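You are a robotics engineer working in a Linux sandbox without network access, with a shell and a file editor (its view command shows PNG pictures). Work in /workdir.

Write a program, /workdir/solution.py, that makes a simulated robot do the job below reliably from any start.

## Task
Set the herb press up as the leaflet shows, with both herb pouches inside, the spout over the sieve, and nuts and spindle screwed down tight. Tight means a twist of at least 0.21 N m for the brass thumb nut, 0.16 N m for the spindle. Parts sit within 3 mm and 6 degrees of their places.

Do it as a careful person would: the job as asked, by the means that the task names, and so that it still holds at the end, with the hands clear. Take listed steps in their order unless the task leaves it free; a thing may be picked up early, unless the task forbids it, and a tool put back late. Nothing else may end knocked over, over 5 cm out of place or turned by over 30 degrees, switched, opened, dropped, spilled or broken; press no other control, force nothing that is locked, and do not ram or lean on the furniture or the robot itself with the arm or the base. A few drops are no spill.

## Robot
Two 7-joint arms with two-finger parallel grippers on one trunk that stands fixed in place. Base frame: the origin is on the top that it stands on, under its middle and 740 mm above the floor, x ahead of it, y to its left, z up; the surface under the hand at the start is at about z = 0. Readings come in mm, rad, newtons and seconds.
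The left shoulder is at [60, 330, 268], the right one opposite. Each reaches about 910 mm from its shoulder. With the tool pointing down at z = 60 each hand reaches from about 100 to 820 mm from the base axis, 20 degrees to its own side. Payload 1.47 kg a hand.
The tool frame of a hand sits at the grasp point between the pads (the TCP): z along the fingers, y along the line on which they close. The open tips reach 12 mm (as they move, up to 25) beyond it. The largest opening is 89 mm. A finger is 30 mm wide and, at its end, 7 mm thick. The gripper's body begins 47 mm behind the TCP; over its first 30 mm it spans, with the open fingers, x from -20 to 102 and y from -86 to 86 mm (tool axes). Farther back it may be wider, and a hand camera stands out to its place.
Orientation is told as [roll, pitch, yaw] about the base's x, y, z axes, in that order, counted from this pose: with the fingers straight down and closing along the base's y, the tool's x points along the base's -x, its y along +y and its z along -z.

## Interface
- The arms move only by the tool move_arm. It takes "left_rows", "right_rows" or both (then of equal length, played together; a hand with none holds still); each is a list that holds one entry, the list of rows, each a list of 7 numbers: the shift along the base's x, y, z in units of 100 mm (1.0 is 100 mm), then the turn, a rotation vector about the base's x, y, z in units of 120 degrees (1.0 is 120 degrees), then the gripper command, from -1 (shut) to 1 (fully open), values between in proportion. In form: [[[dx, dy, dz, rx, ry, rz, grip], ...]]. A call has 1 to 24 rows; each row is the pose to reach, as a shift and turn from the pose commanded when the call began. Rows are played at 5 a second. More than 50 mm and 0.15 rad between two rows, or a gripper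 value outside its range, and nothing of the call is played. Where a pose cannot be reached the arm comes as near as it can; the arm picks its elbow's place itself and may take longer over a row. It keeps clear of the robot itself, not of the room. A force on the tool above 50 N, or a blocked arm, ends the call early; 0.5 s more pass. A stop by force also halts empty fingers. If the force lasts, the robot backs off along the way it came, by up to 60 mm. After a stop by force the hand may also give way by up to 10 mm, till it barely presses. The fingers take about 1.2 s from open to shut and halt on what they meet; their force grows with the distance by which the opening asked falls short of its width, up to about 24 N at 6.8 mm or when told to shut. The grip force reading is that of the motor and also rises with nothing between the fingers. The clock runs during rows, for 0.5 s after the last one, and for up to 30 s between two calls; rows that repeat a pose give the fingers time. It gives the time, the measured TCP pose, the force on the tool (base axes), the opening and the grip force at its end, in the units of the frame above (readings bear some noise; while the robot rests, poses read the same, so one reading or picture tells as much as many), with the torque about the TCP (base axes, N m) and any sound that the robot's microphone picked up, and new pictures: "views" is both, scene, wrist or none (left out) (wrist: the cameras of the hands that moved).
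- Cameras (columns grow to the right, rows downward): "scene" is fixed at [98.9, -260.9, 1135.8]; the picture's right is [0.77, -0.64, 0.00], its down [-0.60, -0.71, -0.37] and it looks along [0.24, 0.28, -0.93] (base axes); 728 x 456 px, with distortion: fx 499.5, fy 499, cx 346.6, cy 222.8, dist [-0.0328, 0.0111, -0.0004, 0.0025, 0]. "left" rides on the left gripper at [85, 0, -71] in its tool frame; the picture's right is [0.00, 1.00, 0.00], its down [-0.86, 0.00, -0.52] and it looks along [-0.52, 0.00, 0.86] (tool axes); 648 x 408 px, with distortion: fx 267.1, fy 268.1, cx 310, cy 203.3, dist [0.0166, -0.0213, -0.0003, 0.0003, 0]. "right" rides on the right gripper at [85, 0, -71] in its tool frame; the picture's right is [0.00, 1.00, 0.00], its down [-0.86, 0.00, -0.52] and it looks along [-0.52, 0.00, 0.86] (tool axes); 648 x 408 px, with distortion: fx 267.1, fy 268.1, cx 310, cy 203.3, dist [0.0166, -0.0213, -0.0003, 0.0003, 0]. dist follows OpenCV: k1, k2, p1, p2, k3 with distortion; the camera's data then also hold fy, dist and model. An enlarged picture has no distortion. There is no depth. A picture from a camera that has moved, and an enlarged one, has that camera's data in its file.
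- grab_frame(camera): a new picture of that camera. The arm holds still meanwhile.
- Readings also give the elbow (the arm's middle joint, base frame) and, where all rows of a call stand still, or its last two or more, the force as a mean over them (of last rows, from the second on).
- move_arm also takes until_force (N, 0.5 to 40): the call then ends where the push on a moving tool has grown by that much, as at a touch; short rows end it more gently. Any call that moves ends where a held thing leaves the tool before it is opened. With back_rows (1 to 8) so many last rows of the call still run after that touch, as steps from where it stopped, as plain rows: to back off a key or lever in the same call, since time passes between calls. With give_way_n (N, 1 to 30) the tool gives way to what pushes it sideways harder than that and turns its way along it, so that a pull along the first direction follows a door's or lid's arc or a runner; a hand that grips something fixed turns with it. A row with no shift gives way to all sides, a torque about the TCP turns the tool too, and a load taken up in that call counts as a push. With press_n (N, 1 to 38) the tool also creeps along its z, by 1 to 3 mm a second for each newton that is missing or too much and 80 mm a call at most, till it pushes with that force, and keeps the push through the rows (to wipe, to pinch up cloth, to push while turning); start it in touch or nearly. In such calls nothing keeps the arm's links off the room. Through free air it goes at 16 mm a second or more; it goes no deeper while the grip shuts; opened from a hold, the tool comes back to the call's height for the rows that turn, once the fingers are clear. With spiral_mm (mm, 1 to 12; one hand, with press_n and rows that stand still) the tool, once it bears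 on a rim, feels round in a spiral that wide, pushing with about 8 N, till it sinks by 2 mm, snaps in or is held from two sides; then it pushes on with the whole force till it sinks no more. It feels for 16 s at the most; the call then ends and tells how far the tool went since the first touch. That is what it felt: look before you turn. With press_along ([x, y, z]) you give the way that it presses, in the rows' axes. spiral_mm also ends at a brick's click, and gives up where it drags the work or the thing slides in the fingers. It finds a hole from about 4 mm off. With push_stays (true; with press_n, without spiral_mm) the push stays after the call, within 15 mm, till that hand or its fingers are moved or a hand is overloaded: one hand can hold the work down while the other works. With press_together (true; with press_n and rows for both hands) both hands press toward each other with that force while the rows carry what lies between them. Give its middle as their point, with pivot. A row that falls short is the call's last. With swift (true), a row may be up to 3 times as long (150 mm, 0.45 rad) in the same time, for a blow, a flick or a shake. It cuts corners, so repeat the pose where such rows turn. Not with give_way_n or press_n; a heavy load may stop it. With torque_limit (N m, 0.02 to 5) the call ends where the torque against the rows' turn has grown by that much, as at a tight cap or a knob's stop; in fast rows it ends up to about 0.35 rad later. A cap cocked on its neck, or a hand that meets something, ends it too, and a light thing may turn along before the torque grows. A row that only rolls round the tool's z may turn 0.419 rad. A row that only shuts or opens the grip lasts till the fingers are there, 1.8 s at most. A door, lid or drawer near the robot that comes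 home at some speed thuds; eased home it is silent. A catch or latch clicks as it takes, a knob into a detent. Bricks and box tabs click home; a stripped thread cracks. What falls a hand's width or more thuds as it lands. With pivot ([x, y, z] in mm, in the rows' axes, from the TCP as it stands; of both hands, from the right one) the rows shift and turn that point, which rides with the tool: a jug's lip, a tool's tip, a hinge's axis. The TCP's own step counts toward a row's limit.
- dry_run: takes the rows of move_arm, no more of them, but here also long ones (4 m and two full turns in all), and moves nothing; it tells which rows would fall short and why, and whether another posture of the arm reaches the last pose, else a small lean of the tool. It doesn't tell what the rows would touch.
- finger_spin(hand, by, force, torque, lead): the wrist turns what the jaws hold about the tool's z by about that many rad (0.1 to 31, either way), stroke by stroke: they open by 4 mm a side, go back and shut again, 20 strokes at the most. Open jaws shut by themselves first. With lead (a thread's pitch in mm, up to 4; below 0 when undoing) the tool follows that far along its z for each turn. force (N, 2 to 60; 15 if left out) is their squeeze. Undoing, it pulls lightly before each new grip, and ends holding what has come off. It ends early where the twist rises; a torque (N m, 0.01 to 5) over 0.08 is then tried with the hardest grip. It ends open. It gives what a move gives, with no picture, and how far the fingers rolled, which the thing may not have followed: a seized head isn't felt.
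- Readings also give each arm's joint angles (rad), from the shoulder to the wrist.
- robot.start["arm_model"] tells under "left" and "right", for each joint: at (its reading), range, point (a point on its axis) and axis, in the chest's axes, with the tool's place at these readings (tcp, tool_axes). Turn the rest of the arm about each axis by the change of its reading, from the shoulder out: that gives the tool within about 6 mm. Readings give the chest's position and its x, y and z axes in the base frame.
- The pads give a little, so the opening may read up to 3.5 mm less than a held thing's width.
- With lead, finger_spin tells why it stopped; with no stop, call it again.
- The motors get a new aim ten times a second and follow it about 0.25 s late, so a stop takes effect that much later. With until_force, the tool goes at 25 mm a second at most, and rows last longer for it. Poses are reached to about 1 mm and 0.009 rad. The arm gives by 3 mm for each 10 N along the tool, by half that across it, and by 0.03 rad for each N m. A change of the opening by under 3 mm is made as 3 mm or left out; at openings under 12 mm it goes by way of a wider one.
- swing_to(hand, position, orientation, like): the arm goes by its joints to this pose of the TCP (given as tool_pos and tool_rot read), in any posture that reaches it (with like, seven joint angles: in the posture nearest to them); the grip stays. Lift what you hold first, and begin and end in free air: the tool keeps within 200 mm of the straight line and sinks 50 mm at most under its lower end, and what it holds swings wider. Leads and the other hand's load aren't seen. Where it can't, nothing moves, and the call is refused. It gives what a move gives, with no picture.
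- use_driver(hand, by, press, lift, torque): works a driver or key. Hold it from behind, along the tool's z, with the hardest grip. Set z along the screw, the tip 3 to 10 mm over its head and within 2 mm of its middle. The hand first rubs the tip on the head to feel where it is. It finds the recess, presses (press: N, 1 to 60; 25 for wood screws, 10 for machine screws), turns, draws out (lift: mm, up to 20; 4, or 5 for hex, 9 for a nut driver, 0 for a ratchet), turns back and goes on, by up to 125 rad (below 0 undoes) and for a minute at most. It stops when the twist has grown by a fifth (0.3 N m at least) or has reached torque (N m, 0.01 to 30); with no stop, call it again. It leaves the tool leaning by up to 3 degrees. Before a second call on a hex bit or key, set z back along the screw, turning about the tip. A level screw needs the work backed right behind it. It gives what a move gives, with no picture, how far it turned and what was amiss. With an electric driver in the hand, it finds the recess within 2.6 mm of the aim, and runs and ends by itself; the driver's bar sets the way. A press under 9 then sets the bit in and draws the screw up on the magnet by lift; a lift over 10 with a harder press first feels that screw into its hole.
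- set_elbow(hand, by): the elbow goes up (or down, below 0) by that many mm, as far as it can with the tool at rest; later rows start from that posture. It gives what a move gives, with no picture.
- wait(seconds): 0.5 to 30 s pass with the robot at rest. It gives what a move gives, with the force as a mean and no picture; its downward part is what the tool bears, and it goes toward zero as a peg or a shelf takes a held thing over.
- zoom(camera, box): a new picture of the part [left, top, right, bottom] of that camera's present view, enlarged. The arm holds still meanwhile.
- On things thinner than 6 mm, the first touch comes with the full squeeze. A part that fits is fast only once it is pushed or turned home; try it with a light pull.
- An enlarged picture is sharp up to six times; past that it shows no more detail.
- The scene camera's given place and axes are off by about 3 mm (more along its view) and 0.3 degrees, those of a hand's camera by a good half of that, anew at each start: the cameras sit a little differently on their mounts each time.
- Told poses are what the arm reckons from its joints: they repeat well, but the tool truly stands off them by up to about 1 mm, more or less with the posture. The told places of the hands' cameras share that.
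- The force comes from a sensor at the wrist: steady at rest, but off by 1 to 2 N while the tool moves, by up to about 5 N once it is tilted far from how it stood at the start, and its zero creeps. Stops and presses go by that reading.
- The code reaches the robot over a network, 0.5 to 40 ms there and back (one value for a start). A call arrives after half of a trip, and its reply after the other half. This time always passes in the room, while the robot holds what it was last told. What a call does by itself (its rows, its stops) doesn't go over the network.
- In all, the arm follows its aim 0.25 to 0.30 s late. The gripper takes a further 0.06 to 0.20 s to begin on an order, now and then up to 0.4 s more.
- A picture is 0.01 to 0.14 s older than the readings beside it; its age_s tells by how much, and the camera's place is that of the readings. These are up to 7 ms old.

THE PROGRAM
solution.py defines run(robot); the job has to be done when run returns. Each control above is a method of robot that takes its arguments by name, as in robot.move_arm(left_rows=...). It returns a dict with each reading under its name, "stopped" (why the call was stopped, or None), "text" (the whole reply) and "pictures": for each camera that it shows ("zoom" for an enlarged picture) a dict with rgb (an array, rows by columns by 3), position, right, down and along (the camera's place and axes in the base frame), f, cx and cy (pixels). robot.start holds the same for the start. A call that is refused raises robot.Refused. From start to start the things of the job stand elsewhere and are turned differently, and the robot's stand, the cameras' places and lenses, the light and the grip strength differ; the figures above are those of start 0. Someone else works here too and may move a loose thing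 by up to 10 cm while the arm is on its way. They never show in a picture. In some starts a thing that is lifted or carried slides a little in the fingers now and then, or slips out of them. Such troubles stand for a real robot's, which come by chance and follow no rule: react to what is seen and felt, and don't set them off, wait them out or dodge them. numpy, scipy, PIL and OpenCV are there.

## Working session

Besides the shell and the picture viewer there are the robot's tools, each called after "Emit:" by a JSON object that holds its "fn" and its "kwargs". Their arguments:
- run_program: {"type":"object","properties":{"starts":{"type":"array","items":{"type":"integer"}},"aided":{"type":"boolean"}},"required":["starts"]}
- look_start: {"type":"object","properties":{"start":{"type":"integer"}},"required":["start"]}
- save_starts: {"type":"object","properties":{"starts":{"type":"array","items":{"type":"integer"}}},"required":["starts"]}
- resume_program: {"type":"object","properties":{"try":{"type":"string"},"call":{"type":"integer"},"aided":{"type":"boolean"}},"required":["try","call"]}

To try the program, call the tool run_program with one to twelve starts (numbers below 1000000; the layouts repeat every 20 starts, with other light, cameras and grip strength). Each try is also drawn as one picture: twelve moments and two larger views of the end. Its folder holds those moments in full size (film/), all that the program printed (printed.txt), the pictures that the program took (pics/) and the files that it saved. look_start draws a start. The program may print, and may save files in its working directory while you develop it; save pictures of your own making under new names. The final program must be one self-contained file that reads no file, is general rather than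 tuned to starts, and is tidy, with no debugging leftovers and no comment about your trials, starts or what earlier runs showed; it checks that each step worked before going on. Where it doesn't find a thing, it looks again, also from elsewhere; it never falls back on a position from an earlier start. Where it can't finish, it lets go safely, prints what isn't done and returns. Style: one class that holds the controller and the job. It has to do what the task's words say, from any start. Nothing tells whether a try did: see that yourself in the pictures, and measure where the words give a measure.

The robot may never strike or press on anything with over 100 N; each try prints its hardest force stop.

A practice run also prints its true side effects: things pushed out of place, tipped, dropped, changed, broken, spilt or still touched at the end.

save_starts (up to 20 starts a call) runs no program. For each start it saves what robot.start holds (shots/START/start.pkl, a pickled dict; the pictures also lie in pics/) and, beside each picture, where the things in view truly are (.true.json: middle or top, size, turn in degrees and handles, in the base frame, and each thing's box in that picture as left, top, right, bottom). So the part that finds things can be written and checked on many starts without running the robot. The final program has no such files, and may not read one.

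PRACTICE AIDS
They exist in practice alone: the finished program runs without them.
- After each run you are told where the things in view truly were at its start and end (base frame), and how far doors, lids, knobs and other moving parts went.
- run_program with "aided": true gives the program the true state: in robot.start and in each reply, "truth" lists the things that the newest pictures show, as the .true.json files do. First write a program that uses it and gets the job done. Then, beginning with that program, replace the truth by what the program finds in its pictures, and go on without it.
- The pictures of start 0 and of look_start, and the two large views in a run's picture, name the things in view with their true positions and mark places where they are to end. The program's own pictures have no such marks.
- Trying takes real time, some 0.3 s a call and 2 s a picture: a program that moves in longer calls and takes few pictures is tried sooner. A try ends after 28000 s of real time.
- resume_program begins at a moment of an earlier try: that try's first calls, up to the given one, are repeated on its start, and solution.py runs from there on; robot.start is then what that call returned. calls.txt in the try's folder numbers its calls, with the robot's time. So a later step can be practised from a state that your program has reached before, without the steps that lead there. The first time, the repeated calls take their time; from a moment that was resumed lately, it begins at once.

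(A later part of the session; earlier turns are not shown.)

```bash
cd /workdir; cat src/00_head.py src/10_vision.py src/12_shapes.py
```

```text
import functools
import itertools
from types import SimpleNamespace as Rec

import cv2
import numpy as np
from scipy import ndimage
from scipy.spatial.transform import Rotation

HANDS = ("left", "right")
OTHER = {"left": "right", "right": "left"}
UP = np.array([0.0, 0.0, 1.0])
DOWNWARD = np.diag([-1.0, 1.0, -1.0])       # tool axes at roll = pitch = yaw = 0
FULL_OPENING = 89.0

# Balls that cover the right arm with all joints at zero: link, x, y, z from the shoulder, radius.
# The left arm is its mirror image.
ARM_BALLS = np.array([
    (0, 0, 0, -230, 62), (0, 0, 0, -160, 52), (1, 0, 0, -80, 52), (1, 0, 15, 0, 60),
    (2, 0, 85, 0, 60), (2, 0, 85, 60, 54), (2, 0, 55, 125, 58), (2, 0, 0, 150, 54), (2, 0, 0, 195, 50),
    (3, 25, 0, 245, 52), (3, 52, 5, 293, 60), (4, 52, -85, 293, 56), (4, 25, -85, 345, 50),
    (4, -10, -50, 400, 56), (4, -25, 0, 420, 52), (4, -25, 0, 470, 47), (5, -25, -15, 520, 48),
    (5, -25, -55, 575, 44), (5, -25, -60, 635, 46), (6, -25, 0, 635, 50), (6, -101, 0, 625, 50),
    (6, -101, 0, 690, 42)], float)
HAND_BALLS = np.array([(0, 0, -90, 90), (0, 0, -20, 70), (85, 0, -85, 40)], float)
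PARKED_BALLS = np.array([(0, 0, -230, 62), (0, 0, -160, 52), (0, 0, -80, 52), (0, 0, 0, 135), (0, 0, 110, 125)], float)
ARM_MARGIN = 14.0
WRIST_ROLL = 2.8
SWIVELS = (0.0, 0.45, -0.45, 0.9, -0.9)
TRAVEL_FLOOR = 50.0                         # swings pass over loose parts, wherever these may have been put


def require(condition, complaint):
    if not condition:
        raise RuntimeError(complaint)


def turn(vector):
    """Rotation matrix of a rotation vector."""
    return Rotation.from_rotvec(vector).as_matrix()


def yawed(angle):
    return turn(UP * angle)


def turn_between(first, second):
    """Rotation vector that takes the first axes to the second."""
    return Rotation.from_matrix(second @ np.swapaxes(first, -1, -2)).as_rotvec()


def pose(axes, origin):
    matrix = np.eye(4)
    matrix[:3, :3], matrix[:3, 3] = axes, origin
    return matrix


def heading(matrix):
    return np.arctan2(matrix[1, 0], matrix[0, 0])


def lean(matrix):
    """Angle between the z axis and the vertical."""
    return np.arccos(np.clip(matrix[2, 2], -1, 1))


def shifted(matrix, shift):
    return pose(matrix[:3, :3], matrix[:3, 3] + shift)


def alike(first, second):
    """Whether two poses are nearly the same."""
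    return np.linalg.norm((first - second)[:3, 3]) < 15 and np.linalg.norm(turn_between(first[:3, :3], second[:3, :3])) < 0.45


def apply(matrix, points):
    return np.asarray(points, float) @ matrix[:3, :3].T + matrix[:3, 3]


def box(xs, ys, zs, frame=np.eye(4)):
    spans = np.array([xs, ys, zs], float)
    return Rec(round=False, bore=0, frame=frame @ pose(np.eye(3), spans.mean(1)), half=np.ptp(spans, axis=1) / 2)


def cylinder(radius, zs, x=0, y=0, bore=0, frame=np.eye(4)):
    solid = box((x - radius, x + radius), (y - radius, y + radius), zs, frame)
    solid.round, solid.bore = True, bore
    return solid


def placed(matrix, solids):
    return [Rec(**{**vars(solid), "frame": matrix @ solid.frame}) for solid in solids]


def distance_to(solid, points):
    """Signed distance of points from a box or cylinder."""
    local = np.abs((points - solid.frame[:3, 3]) @ solid.frame[:3, :3])
    x, y, z = local[..., 0], local[..., 1], local[..., 2] - solid.half[2]
    if solid.round:
        radius = np.hypot(x, y)
        x = np.maximum(radius - solid.half[0], solid.bore - radius if solid.bore else -np.inf)
        return np.hypot(np.maximum(x, 0), np.maximum(z, 0)) + np.minimum(np.maximum(x, z), 0)
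    x, y = x - solid.half[0], y - solid.half[1]
    outside = np.sqrt(np.maximum(x, 0) ** 2 + np.maximum(y, 0) ** 2 + np.maximum(z, 0) ** 2)
    return outside + np.minimum(np.maximum(np.maximum(x, y), z), 0)


def ball_gap(first, first_radii, second, second_radii):
    """The least gap between two sets of balls, for each row of such sets."""
    squares = (first ** 2).sum(-1)[..., None] + (second ** 2).sum(-1)[..., None, :] - 2 * first @ np.swapaxes(second, -1, -2)
    return (np.sqrt(np.abs(squares)) - np.reshape(first_radii, (-1, 1)) - second_radii).min((-1, -2))


def surface_points(solid, step):
    """Points on the edges and faces of a solid, about step apart."""
    ticks = [np.linspace(-h, h, int(np.ceil(2 * h / step)) + 1) for h in solid.half]
    if solid.round:
        angles = np.linspace(0, 2 * np.pi, max(8, 3 * len(ticks[0])), endpoint=False)
        points = np.array([(solid.half[0] * np.cos(a), solid.half[0] * np.sin(a), z)
                           for a in angles for z in ticks[2]])
    else:
        points = np.array(list(itertools.product(*ticks)))
        points = points[np.isclose(np.abs(points), solid.half).any(1)]
    return apply(solid.frame, points)


def tip_reach(opening):
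    """How far the finger tips stand beyond the TCP: they swing on 55 mm links."""
    return np.sqrt(55.0 ** 2 - (opening / 2 - 9) ** 2) - 30.0


def hand_solids(opening):
    """The hand in tool axes; the two finger ends come first."""
    inner, tip = opening / 2, tip_reach(opening)
    layers = [(15, inner, inner + 7, tip - 12, tip), (15, inner, inner + 14, tip - 45, tip - 12),
              (19, inner / 2, inner + 26, -60, tip - 45), (10, 40, inner / 2 + 64, -88, -42)]
    fingers = [box((-x, x), (side * y0, side * y1), (z0, z1)) for x, y0, y1, z0, z1 in layers for side in (1, -1)]
    return fingers + [box((-21, 21), (-54, 54), (-78, -47)), box((-32, 32), (-52, 52), (-150, -78)),
                      cylinder(42, (-180, -120)), box((-62, -30), (-19, 19), (-126, -90)),
                      box((74, 114), (-17, 17), (-104, -62)), box((30, 80), (-8, 8), (-140, -90))]


@functools.cache
def hand_points(opening):
    return [surface_points(solid, 11 if i < 4 else 24) for i, solid in enumerate(hand_solids(opening))]


# ---------------------------------------------------------------------- models and pictures

def strokes(points, directions):
    """Edge points, each with a second point a little farther along the edge."""
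    return np.stack([points, points + 0.1 * directions / np.linalg.norm(directions, axis=-1, keepdims=True)])


def ring(radius, z, x=0, y=0, lobes=0.0):
    angles = np.linspace(0, 2 * np.pi, int(np.clip(2.6 * radius, 14, 90)), endpoint=False) + [[0], [1e-3]]
    radii = radius + lobes * np.cos(6 * angles)
    points = np.stack([x + radii * np.cos(angles), y + radii * np.sin(angles), np.full_like(angles, z)], -1)
    return strokes(points[0], points[1] - points[0])


def line(start, end):
    span = np.subtract(end, start)
    count = int(np.clip(np.linalg.norm(span) / 3, 2, 30))
    return strokes(start + span * ((np.arange(count) + 0.5) / count)[:, None], span)


def rectangle(xs, ys, z):
    corners = [(xs[0], ys[0], z), (xs[1], ys[0], z), (xs[1], ys[1], z), (xs[0], ys[1], z)]
    return np.hstack([line(corners[i - 1], corners[i]) for i in range(4)])


def chord(start, ray, radius):
    """Where rays enter and leave an endless cylinder about the z axis."""
    a, b = (ray[:, :2] ** 2).sum(1) + 1e-12, (start[:, :2] * ray[:, :2]).sum(1)
    square = b * b - a * ((start[:, :2] ** 2).sum(1) - radius ** 2)
    half = np.where(square > 0, np.sqrt(np.abs(square)) / a, -np.inf)
    return -b / a - half, -b / a + half


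def hidden(solids, points, eye, grow):
    """Which points the solids, grown by so much, hide from the eye."""
    result = np.zeros(len(points), bool)
    for solid in solids:
        start, ray = (points - solid.frame[:3, 3]) @ solid.frame[:3, :3], (eye - points) @ solid.frame[:3, :3]
        half = solid.half + grow
        cuts = (np.array([-half, half])[:, None] - start) / (ray + 1e-12)
        near, far = np.maximum(cuts.min(0).max(1), 0), np.minimum(cuts.max(0).min(1), 1)
        if solid.round:
            first, last = chord(start, ray, half[0])
            near, far = np.maximum(near, first), np.minimum(far, last)
        if solid.bore:
            first, last = chord(start, ray, solid.bore - grow)
            far[(first <= near) & (last >= far)] = -1
        result |= near < far
    return result


def camera_pose(picture):
    axes = np.array([picture[key] for key in ("right", "down", "along")]).T
    return pose(Rotation.from_matrix(axes).as_matrix(), picture["position"])


def make_shot(picture, mount):
    """A picture with its camera, its colours (brightness, red, yellow) and the directions of its edges."""
    rgb = picture["rgb"].astype(np.float32)
    image = cv2.GaussianBlur(np.log(rgb + 25), (0, 0), 0.9)
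    colour = np.log(cv2.GaussianBlur(rgb, (0, 0), 0.8) + 10) @ np.float32([[1 / 3, 1, 0], [1 / 3, -1, 1], [1 / 3, 0, -1]])
    grey = (np.abs(colour[..., 1]) < 0.17) & (np.abs(colour[..., 2] - 0.05) < 0.22) & (colour[..., 0] > 4.2)
    colour -= np.median(colour[grey][::7], axis=0) if grey.sum() > 1000 else np.float32([5, 0, 0.05])
    gx, gy = (cv2.Sobel(image, cv2.CV_32F, *order, scale=1 / 8) for order in ((1, 0), (0, 1)))
    power = (gx * gx + gy * gy).sum(2)
    field = np.dstack([(gx * gx - gy * gy).sum(2), 2 * (gx * gy).sum(2)])
    soft = sum((cv2.GaussianBlur(slope, (0, 0), 3) ** 2).sum(2) for slope in (gx, gy))
    sharp = (power - soft).clip(0) / (power + 5 * np.median(power) + 6e-5)
    field *= (sharp / (power + 1e-9))[..., None]
    areas = [(-2 * colour[..., 0] - 0.9).clip(0, 1), cv2.GaussianBlur((np.sqrt(power) / 0.12).clip(0, 1) * sharp, (0, 0), 1.2)]
    told = camera_pose(picture)
    return Rec(told=told, camera=told @ mount, focal=picture["f"], centre=np.array([picture["cx"], picture["cy"]]),
               size=np.array(image.shape[1::-1]), image=image, colour=colour, areas=areas,
               field=functools.cache(lambda spread: cv2.GaussianBlur(field, (0, 0), spread) if spread > 1 else field))


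def project(shot, points):
    local = (points - shot.camera[:3, 3]) @ shot.camera[:3, :3]
    return local[..., :2] / np.maximum(local[..., 2:], 1e-3) * shot.focal + shot.centre


def in_view(shot, points, screens=()):
    pixels = project(shot, points)
    seen = ((pixels > 2) & (pixels < shot.size - 3)).all(1)
    seen[seen] = ~hidden([*shot.screens, *screens], points[seen], shot.camera[:3, 3], 0.8)
    return seen


def sample(image, pixels):
    """Values of the image at a table of pixels."""
    return np.concatenate([cv2.remap(image, part, None, cv2.INTER_LINEAR)
                           for part in np.array_split(pixels.astype(np.float32), len(pixels) // 30000 + 1)])


def visible_edges(shot, shape, place, screens=()):
    """The shape's edges that show in the picture, and what share they are of those that face the camera."""
    eye = apply(np.linalg.inv(place), shot.camera[:3, 3])
    edges = list(shape.edges)
    for solid in shape.sides:
        x, y, _ = apply(np.linalg.inv(solid.frame), eye)
        radius, _, half = solid.half
        for sign in (1, -1) if np.hypot(x, y) > radius else ():
            angle = np.arctan2(y, x) + sign * np.arccos(radius / np.hypot(x, y))
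            x0, y0 = radius * np.cos(angle), radius * np.sin(angle)
            edges.append(apply(solid.frame, line((x0, y0, -half), (x0, y0, half))))
    edges = np.hstack(edges)
    edges = edges[:, ~hidden(shape.solids, edges[0], eye, -0.35)]
    if abs(place[2, 2]) < 0.9 and not shape.areas:      # rims that are seen edge on count only once
        cells = project(shot, apply(place, edges[0])) / shot.focal * np.linalg.norm(eye) // 2
        edges = edges[:, np.unique(cells @ [1, 1e4], return_index=True)[1]]
    seen = in_view(shot, apply(place, edges[0]), screens)
    return edges[:, seen], seen.mean()


def edge_score(shot, edges, shifts, blur=0.0):
    """How well the picture's edges follow these (-1 to 1), for each shift of them; blur is in mm."""
    first, second = project(shot, edges)
    angle = 2 * np.arctan2(*(second - first).T[::-1])
    spread = blur * shot.focal / np.linalg.norm(edges[0].mean(0) - shot.camera[:3, 3])
    values = sample(shot.field(round(2 * spread) / 2), project(shot, edges[0] + shifts[:, None]))
    return -(values[..., 0] * np.cos(angle) + values[..., 1] * np.sin(angle)).mean(1)


def colour_score(shot, shape, points):
    """How well the picture has the shape's colour (0 to 1) at each row of points."""
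    values = sample(shot.colour, project(shot, points))
    outside = np.maximum(shape.colour[0] - values, values - shape.colour[1]).clip(0) / [0.2, 0.05, 0.08]
    return np.exp(-(outside ** 2).sum(2)).mean(1)


def area_score(shot, shape, place, shifts, screens):
    """How dark and how ribbed the picture is where the shape is so (0 to 1), for each shift."""
    total = np.zeros(len(shifts))
    for image, (points, covers) in zip(shot.areas, shape.areas):
        points = apply(place, points)
        seen = in_view(shot, points, [*screens, *placed(place, covers)])
        values = sample(image, project(shot, points + shifts[:, None]))
        total += np.where(seen, values, 0.5).mean(1) / 2
    return total


def grid(reach, step):
    """Shifts along x, y and z within the given reach for each."""
    ticks = [np.arange(-(r // step), r // step + 1) * step for r in reach]
    return np.stack(np.meshgrid(*ticks, indexing="ij"), -1).reshape(-1, 3)


def search(shot, shape, places, reach, step, screens=(), axes=np.eye(3)):
    """The best of the places, each tried all over a grid along the axes."""
    shifts, best, best_score = grid(reach, step) @ axes.T, places[0], -np.inf
    for place in places:
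        edges, _ = visible_edges(shot, shape, place, screens)
        if edges.shape[1] > 10:
            scores = edge_score(shot, apply(place, edges), shifts, step / 3)
            scores += area_score(shot, shape, place, shifts, screens)
            if scores.max() > best_score:
                best, best_score = shifted(place, shifts[scores.argmax()]), scores.max()
    return best


def nearest_edges(shot, edges, reach):
    """For each edge point: its normal in the picture, how far off the picture's edge lies and if there is one."""
    first, second = project(shot, edges)
    along = (second - first) / np.linalg.norm(second - first, axis=1, keepdims=True).clip(1e-9)
    normal = along[:, ::-1] * [1, -1]
    ticks = np.arange(-reach - 1, reach + 1.1, 0.5)
    across = first[:, None] + ticks[:, None] * normal[:, None]
    profile = sum(sample(shot.image, across + side * along[:, None]) for side in (-1.5, 0, 1.5)) / 3
    slope = np.linalg.norm(profile[:, 2:] - profile[:, :-2], axis=2)
    before, middle, after, ticks = slope[:, :-2], slope[:, 1:-1], slope[:, 2:], ticks[2:-2]
    worth = ((middle >= before) & (middle > after)) * np.minimum(middle, 0.08) * np.exp(-1.4 * (ticks / reach) ** 2)
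    pick = np.arange(len(first)), worth.argmax(1)
    bend = np.minimum(before[pick] - 2 * middle[pick] + after[pick], -1e-9)
    found = (worth[pick] > 0) & (middle[pick] > 0.016)
    return normal, np.where(found, ticks[pick[1]] + 0.25 * (before[pick] - after[pick]) / bend, 0), found


def fit(shots, shape, place, spread, screens=(), mount_spread=(1e-4,) * 6, pivot=None):
    """Fit the shape's place to the pictures' edges; spread is how far it may be off: x, y, z, turns about the pivot.

    With mount_spread the camera's seat on the hand is fitted as well, and the shots' cameras follow it.
    """
    middle = apply(place, shape.middle) if pivot is None else pivot
    prior = 1 / np.array([*spread, *mount_spread]) ** 2
    start, cameras, change = place, [shot.camera for shot in shots], np.zeros(12)
    for reach in (5, 3.5, 2.5, 2, 1.5):
        rates, misses = [np.zeros((0, 12))], [np.zeros(0)]
        for shot in shots:
            edges = apply(place, visible_edges(shot, shape, place, screens)[0])
            if edges.shape[1]:
                normal, offset, found = nearest_edges(shot, edges, reach)
                local = apply(np.linalg.inv(shot.camera), edges[0])
                push = np.column_stack([normal, -(normal * local[:, :2]).sum(1) / local[:, 2]])
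                push *= shot.focal / local[:, 2:]
                world = push @ shot.camera[:3, :3].T
                rates.append(np.hstack([world, np.cross(edges[0] - middle, world), -push, -np.cross(local, push)])[found])
                misses.append(offset[found])
        rates, misses, step = np.vstack(rates), np.concatenate(misses), np.zeros(12)
        for _ in range(6):
            weights = 0.3 / (1 + ((misses - rates @ step) / (reach / 2.5)) ** 2) ** 2
            step = np.linalg.solve(rates.T @ (rates * weights[:, None]) + np.diag(prior),
                                   rates.T @ (weights * misses) - prior * change)
        change += step
        axes = turn(change[3:6])
        place = pose(axes, middle + change[:3] - axes @ middle) @ start
        for shot, camera in zip(shots, cameras):
            shot.camera = camera @ pose(turn(change[9:]), change[6:9])
    return place


def judge(shot, shape, place, screens=()):
    """How well the picture bears out the shape at that place (0 to 1), and how much of it is in view."""
    edges, share = visible_edges(shot, shape, place, screens)
    if edges.shape[1] < 12:
        return 0.0, 0.0
    edges = apply(place, edges)
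    still = np.zeros((1, 3))
    score = np.sqrt(nearest_edges(shot, edges, 1.5)[2].mean() * edge_score(shot, edges, still)[0].clip(0))
    if shape.areas:
        score = (score + area_score(shot, shape, place, still, screens)[0]) / 1.8
    return float(score), share


def tipped(bounds, middle, tilt):
    """The place of a thing that rests on the bench tipped by the tilt, with its middle over the origin."""
    axes = turn([0, -tilt, 0]) @ yawed(np.pi / 2 if tilt else 0)
    return pose(axes, -(axes @ middle) * [1, 1, 0] - (bounds @ axes[2]).min() * UP) if tilt else np.eye(4)


def make_shape(solids, edges, sides=None, colour=None, patch=None, turns=0, tilts=(0,), perches=(), areas=(),
               middle=None, marks=None):
    """A thing's model, standing upright on the origin.

    solids hide and obstruct; edges, and the outlines of the round sides, are what pictures show of it;
    areas, if given, are points that look dark and points that look ribbed, each with what may cover them.
    Its colour shows along the patch. It looks the same after each whole turn / turns (0: after any turn).
    It can rest on the bench at the tilts (degrees, the usual one first), and on the wooden block at the perches.
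    marks, if given, are edges that only one of its two faces has.
    """
    bounds = np.vstack([surface_points(solid, 10) for solid in solids])
    middle = (bounds.min(0) + bounds.max(0)) / 2 if middle is None else middle
    return Rec(solids=solids, edges=edges, sides=[s for s in solids if s.round] if sides is None else sides,
               colour=np.array(colour, float), patch=patch, turns=turns, perches=perches, areas=areas, middle=middle,
               marks=marks, bounds=bounds, rests=[tipped(bounds, middle, tilt) for tilt in np.radians(tilts)])


# Lowest and highest brightness, redness and yellowness, against the bench.
GREY = (-0.5, -0.08, -0.13), (0.8, 0.04, 0.04)
WHITE = (-0.05, -0.06, -0.10), (1.2, 0.05, 0.04)
BLACK = (-2.5, -0.10, -0.16), (-0.68, 0.05, 0.04)
RED = (-1.1, 0.45, -0.15), (0.2, 1.6, 0.25)
OLIVE = (-0.65, 0.06, 0.20), (0.05, 0.13, 0.36)
BRASS = (-0.8, 0.10, 0.55), (0.7, 0.32, 1.3)
GREEN = (-1.0, -0.55, 0.02), (-0.1, -0.22, 0.20)

POST_Y, BEAKER_X = 68.0, -79.4
SPOUT = pose(turn([0, np.pi / 2 + 0.19, 0]), [46, 0, 10])
LUGS = [pose(yawed(np.pi / 6 + k * np.pi / 3), [0, 0, 0]) for k in range(6)]
LOBES = [cylinder(5, (71.5, 86.5), 20.8 * np.cos(k * np.pi / 3), 20.8 * np.sin(k * np.pi / 3)) for k in range(6)]
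SHANK = cylinder(5.5, (2, 71.5))
BOARD = pose(turn([0, 0.484, 0]), [0, 0, 0])

# What to keep clear of, from the press: the back wall, the left wall, the display stand and its steps.
ROOM = [box((353, 900), (-2000, 2000), (0, 2000)), box((-2000, 900), (600, 1200), (0, 2000)),
        box((-130, 110), (-1500, -488), (0, 22)), box((80, 110), (-1500, -488), (0, 90)),
        box((-130, 110), (-1500, -545), (0, 160))]

FIXTURES = {"leaflet": Rec(near=(150, -270, 0), reach=(60, 90, 0)), "block": Rec(near=(90, -290, 0), reach=(45, 45, 0))}


def raised(height):
    return pose(np.eye(3), height * UP)


SHAPES = {
    "frame": make_shape(
        [box((-110, 55), (-88, 88), (0, 12)), cylinder(47.3, (12, 64.5)), cylinder(52, (57, 69), bore=48),
         cylinder(27, (12, 18), x=BEAKER_X, bore=24),
         *(cylinder(radius, zs, y=y) for y in (POST_Y, -POST_Y) for radius, zs in ((8, (12, 165)), (3.8, (165, 190))))],
        [ring(52.1, 68.9), ring(48.4, 68.9), ring(47.2, 64.9), *(rectangle((-110, 55), (-88, 88), z) for z in (2.3, 12)),
         ring(27, 17.8, x=BEAKER_X), ring(24.1, 17.6, x=BEAKER_X), ring(23.1, 14.1, x=BEAKER_X),
         *(ring(radius, z, y=y) for y in (POST_Y, -POST_Y) for radius, z in ((8, 165), (3, 190)))],
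        sides=[cylinder(radius, zs, y=y) for y in (POST_Y, -POST_Y) for radius, zs in ((8, (30, 165)), (3.8, (167, 188)))],
        colour=GREEN, patch=ring(40, 64), turns=1),
    "block": make_shape(
        [box((-20, 20), (-25, 125), (0, 30))],
        [ring(7, 30), *(rectangle((-20, 20), (-25, 125), z) for z in (0, 29.5)),
         *(line((x, y, 0), (x, y, 30)) for x in (-20, 20) for y in (-25, 125))]),
    "leaflet": make_shape(
        [box((0, 3), (-210, 210), (0, 300), BOARD), box((60, 200), (-210, 210), (0, 110))],
        [apply(BOARD, line((0, y0, z0), (0, y1, z1))) for y0, z0, y1, z1 in
         ((-210, 3.5, 0, 3.5), (0, 3.5, 210, 3.5), (-210, 3, -210, 150), (210, 3, 210, 150),
          (-84, 14, -84, 85), (-157, 14, -157, 85), (-84, 85, -157, 85))]),
    "beaker": make_shape(
        [cylinder(22, (0, 36), bore=19.3), cylinder(20, (0, 2.5))], [ring(22, 36), ring(19.3, 36), ring(22, 2), ring(20.6, 0)],
        sides=[cylinder(22, (0, 36))], colour=WHITE, patch=ring(20.6, 36), tilts=(0, 90, 180)),
    "sieve": make_shape(
        [cylinder(23.4, (9, 21), bore=20.8), cylinder(20.8, (9, 12), bore=15.4), cylinder(17.5, (0, 9))],
        [ring(23.4, 21), ring(20.8, 21), ring(23.4, 9.9), ring(15.4, 12), ring(17.2, 0), ring(15.8, 0)],
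        sides=[cylinder(23.4, (9, 21))],
        colour=RED, patch=ring(22, 21), tilts=(0, 90, 180)),
    "pan": make_shape(
        [cylinder(46, (0, 24), bore=43.25), cylinder(43.25, (0, 3)), cylinder(4, (0, 31), frame=SPOUT)],
        [ring(45.95, 24), ring(43.3, 24), ring(46, 0.5), ring(2.9, 9.3), apply(SPOUT, ring(4, 31)),
         *(apply(lug, rectangle((31, 34), (-3.5, 3.5), 8.2)) for lug in LUGS)],
        sides=[cylinder(46, (0, 24))] + 3 * [cylinder(4, (2, 31), frame=SPOUT)],
        colour=GREY, patch=ring(44.6, 24), turns=1),
    "disc": make_shape(
        [cylinder(24.5, (0, 9), bore=3.6)], [ring(24.4, 8.8), ring(24.45, 1), ring(3.6, 8.9)],
        colour=BLACK, patch=ring(21, 9), tilts=(0, 90, 180), marks=np.hstack([ring(r, 9) for r in (10.8, 15.8, 20.8)])),
    "sleeve": make_shape(
        [cylinder(29, (0, 62), bore=25.9)], [ring(29, 62), ring(25.9, 62), ring(29, 0.2)],
        colour=GREY, patch=ring(27.3, 62), tilts=(0, 90)),
    "pouch": make_shape(
        [cylinder(22.9, (3, 18))], [ring(22.3, 18), ring(22.6, 3)], colour=OLIVE, patch=ring(18, 20), tilts=(0, 90)),
    "plunger": make_shape(
        [cylinder(25, (0, 7.5)), cylinder(11, (7.5, 36))], [ring(25, 7.5), ring(25, 0.8), ring(10.3, 36)],
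        colour=WHITE, patch=ring(20, 7.5), tilts=(0, 116.5, 180)),
    "crossbar": make_shape(
        [box((-14, 14), (-85, 85), (0, 16))],
        [ring(12.1, 16), ring(6.35, 16), rectangle((-14, 14), (-85, 85), 16), rectangle((-14, 14), (-85, 85), 0),
         ring(4.5, 16, y=POST_Y), ring(4.5, 16, y=-POST_Y)],
        colour=GREEN, patch=ring(15, 16), turns=2),
    "nut": make_shape(
        [cylinder(14.7, (5, 16), bore=4.35), cylinder(9, (0, 5), bore=4.35)],
        [ring(14.35, 15.8), ring(14.7, 5.2), ring(4.35, 16), ring(9, 0)], marks=ring(9, 0),
        sides=[cylinder(14.7, (5, 15))], colour=BRASS, patch=ring(11, 16), tilts=(0, 90, 180), perches=(raised(30),)),
    "spindle": make_shape(
        [SHANK, cylinder(21.3, (71.5, 86.5)), *LOBES], [ring(23.4, 86.5, lobes=2.2), ring(23.6, 71.2, lobes=2.2)] + 2 * [ring(5.3, 1)],
        sides=[SHANK, *LOBES], colour=BLACK, patch=ring(11, 79), turns=1,
        areas=((np.vstack([ring(21.5, z, lobes=2)[0, ::2] for z in (71, 87)]), []),
               (line((0, 0, 0), (0, 0, 56))[0], [cylinder(23, (70, 88))])),
        tilts=(90, 76, 180), perches=(raised(4),), middle=79 * UP),
}

# From close by and from the side, the crests of the spindle's thread show.
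SHAPES["threaded"] = make_shape(
    SHAPES["spindle"].solids,
    [ring(23, 86.55, lobes=2.4), ring(23, 71.15, lobes=2.4), ring(4.1, 0.15), *(ring(5.9, 4 + 3.97 * k) for k in range(16))],
    sides=SHAPES["spindle"].sides, areas=SHAPES["spindle"].areas, turns=1, tilts=range(76, 93, 2), middle=79 * UP)



def patch_of(kind, place):
    """Points at which a thing at that place shows its colour, whichever way it heads."""
    shape = SHAPES[kind]
    return apply(place, shape.patch[0] if abs(place[2, 2]) > 0.9 or shape.turns else ring(4, 0)[0] + shape.middle)


def swivelled(shape, place, angles):
    """The place turned by each of the angles about the vertical through the shape's middle."""
    middle = apply(place, shape.middle)
    return [pose(yawed(angle), middle - yawed(angle) @ middle) @ place for angle in angles]


def turned_over(shape, place):
    return place @ pose(np.diag([1.0, -1.0, -1.0]), 2 * shape.middle * UP)


def likely_spots(shot, kind, rest, spots):
    """The spots where the picture has the colour and some edges of this kind of thing resting so, the likeliest first."""
    shape, patch, standing = SHAPES[kind], patch_of(kind, rest), abs(rest[2, 2]) > 0.9
    patch, spots = patch[::len(patch) // 12], spots[in_view(shot, spots + patch.mean(0))]
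    for points, least in ((patch[::3], 0.2), (patch, 0.5)):
        scores = colour_score(shot, shape, points + spots[:, None]) if len(spots) else np.zeros(0)
        spots, scores = spots[scores > least], scores[scores > least]
    if len(spots) and kind != "spindle":
        if standing:
            rim = shape.edges[0] if rest[2, 2] > 0 else min(shape.edges, key=lambda edge: edge[0, 0, 2])
            lines = edge_score(shot, apply(rest, rim[:, ::2]), spots, 1.2)
        else:
            around = apply(rest, shape.middle) + grid((27, 27, 0), 6)
            lines = 4 * sample(cv2.GaussianBlur(shot.areas[1], (0, 0), 3), project(shot, around + spots[:, None])).mean(1)
        spots, scores = spots[lines > 0.15], (scores + lines)[lines > 0.15]
    while len(spots):
        gaps = np.linalg.norm(spots - spots[scores.argmax()], axis=1)
        spot = spots[(gaps < 22) & (scores > scores.max() - 0.12)].mean(0)
        yield spot
        left = gaps > 30 if standing or kind == "spindle" else np.linalg.norm(spots - spot, axis=1) > 23
        spots, scores = spots[left], scores[left]


def sightings(shot, kind, rest, spots, screens):
    """Where the picture shows something like this kind of thing, resting so on one of the spots."""
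    shape, found, standing = SHAPES[kind], [], abs(rest[2, 2]) > 0.9
    heads, tumbled = shape.turns or not standing, not standing and kind != "spindle"
    for spot in itertools.islice(likely_spots(shot, kind, rest, spots), 9 if tumbled else 4):
        if not in_view(shot, patch_of(kind, rest) + spot, screens).any():
            continue
        near = [solid for solid in screens if hidden([solid], spot[None], shot.camera[:3, 3], 130)[0]]
        starts = [[shifted(rest, spot)]]
        if heads:
            angles = np.arange(0, 2 * np.pi / (6 if standing and kind == "spindle" else heads), 0.09)
            reach = 12 if kind == "spindle" else 3 if standing else 24
            starts = [search(shot, shape, [pose(yawed(a), spot) @ rest for a in fan], (reach, reach, 0), 3,
                             near if shape.areas else ()) for fan in np.array_split(angles, 5 if tumbled else 1)]
            starts = [swivelled(shape, start, np.arange(-0.075, 0.08, 0.025)) for start in starts]
        for guesses in starts:
            place, tilt = search(shot, shape, guesses, (6, 6, 0), 1.5, near), 0.1 if kind == "spindle" else 0.002
            place = fit([shot], shape, place, (5, 5, 0.7, tilt, tilt, 0.1 if heads else 1e-4), near)
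            score, share = judge(shot, shape, place, near)
            tint = colour_score(shot, shape, patch_of(kind, place)[None])[0]
            if share > 0.5:
                found.append(Rec(kind=kind, place=place, eye=shot.camera[:3, 3],
                                 score=score * min(1, 0.5 + 0.7 * tint) * (0.6 + 0.4 * share)))
    return found


def overlaps(sighting, kind, place):
    """Whether the sighting lay inside a thing of that kind at that place, or mostly on it as its camera saw it."""
    rays = apply(sighting.place, SHAPES[sighting.kind].patch[0]) - sighting.eye
    ground = sighting.eye - rays * sighting.eye[2] / rays[:, 2:]
    solids = [Rec(**{**vars(solid), "bore": 0}) for solid in placed(place, SHAPES[kind].solids)]
    middle = apply(sighting.place, SHAPES[sighting.kind].middle) * [1, 1, 0] + (place[2, 3] + 3) * UP
    return hidden(solids, ground, sighting.eye, 3).mean() > 0.5 or min(distance_to(s, middle) for s in solids) < 5


def kind_of(name):
    return name.split()[0]
```

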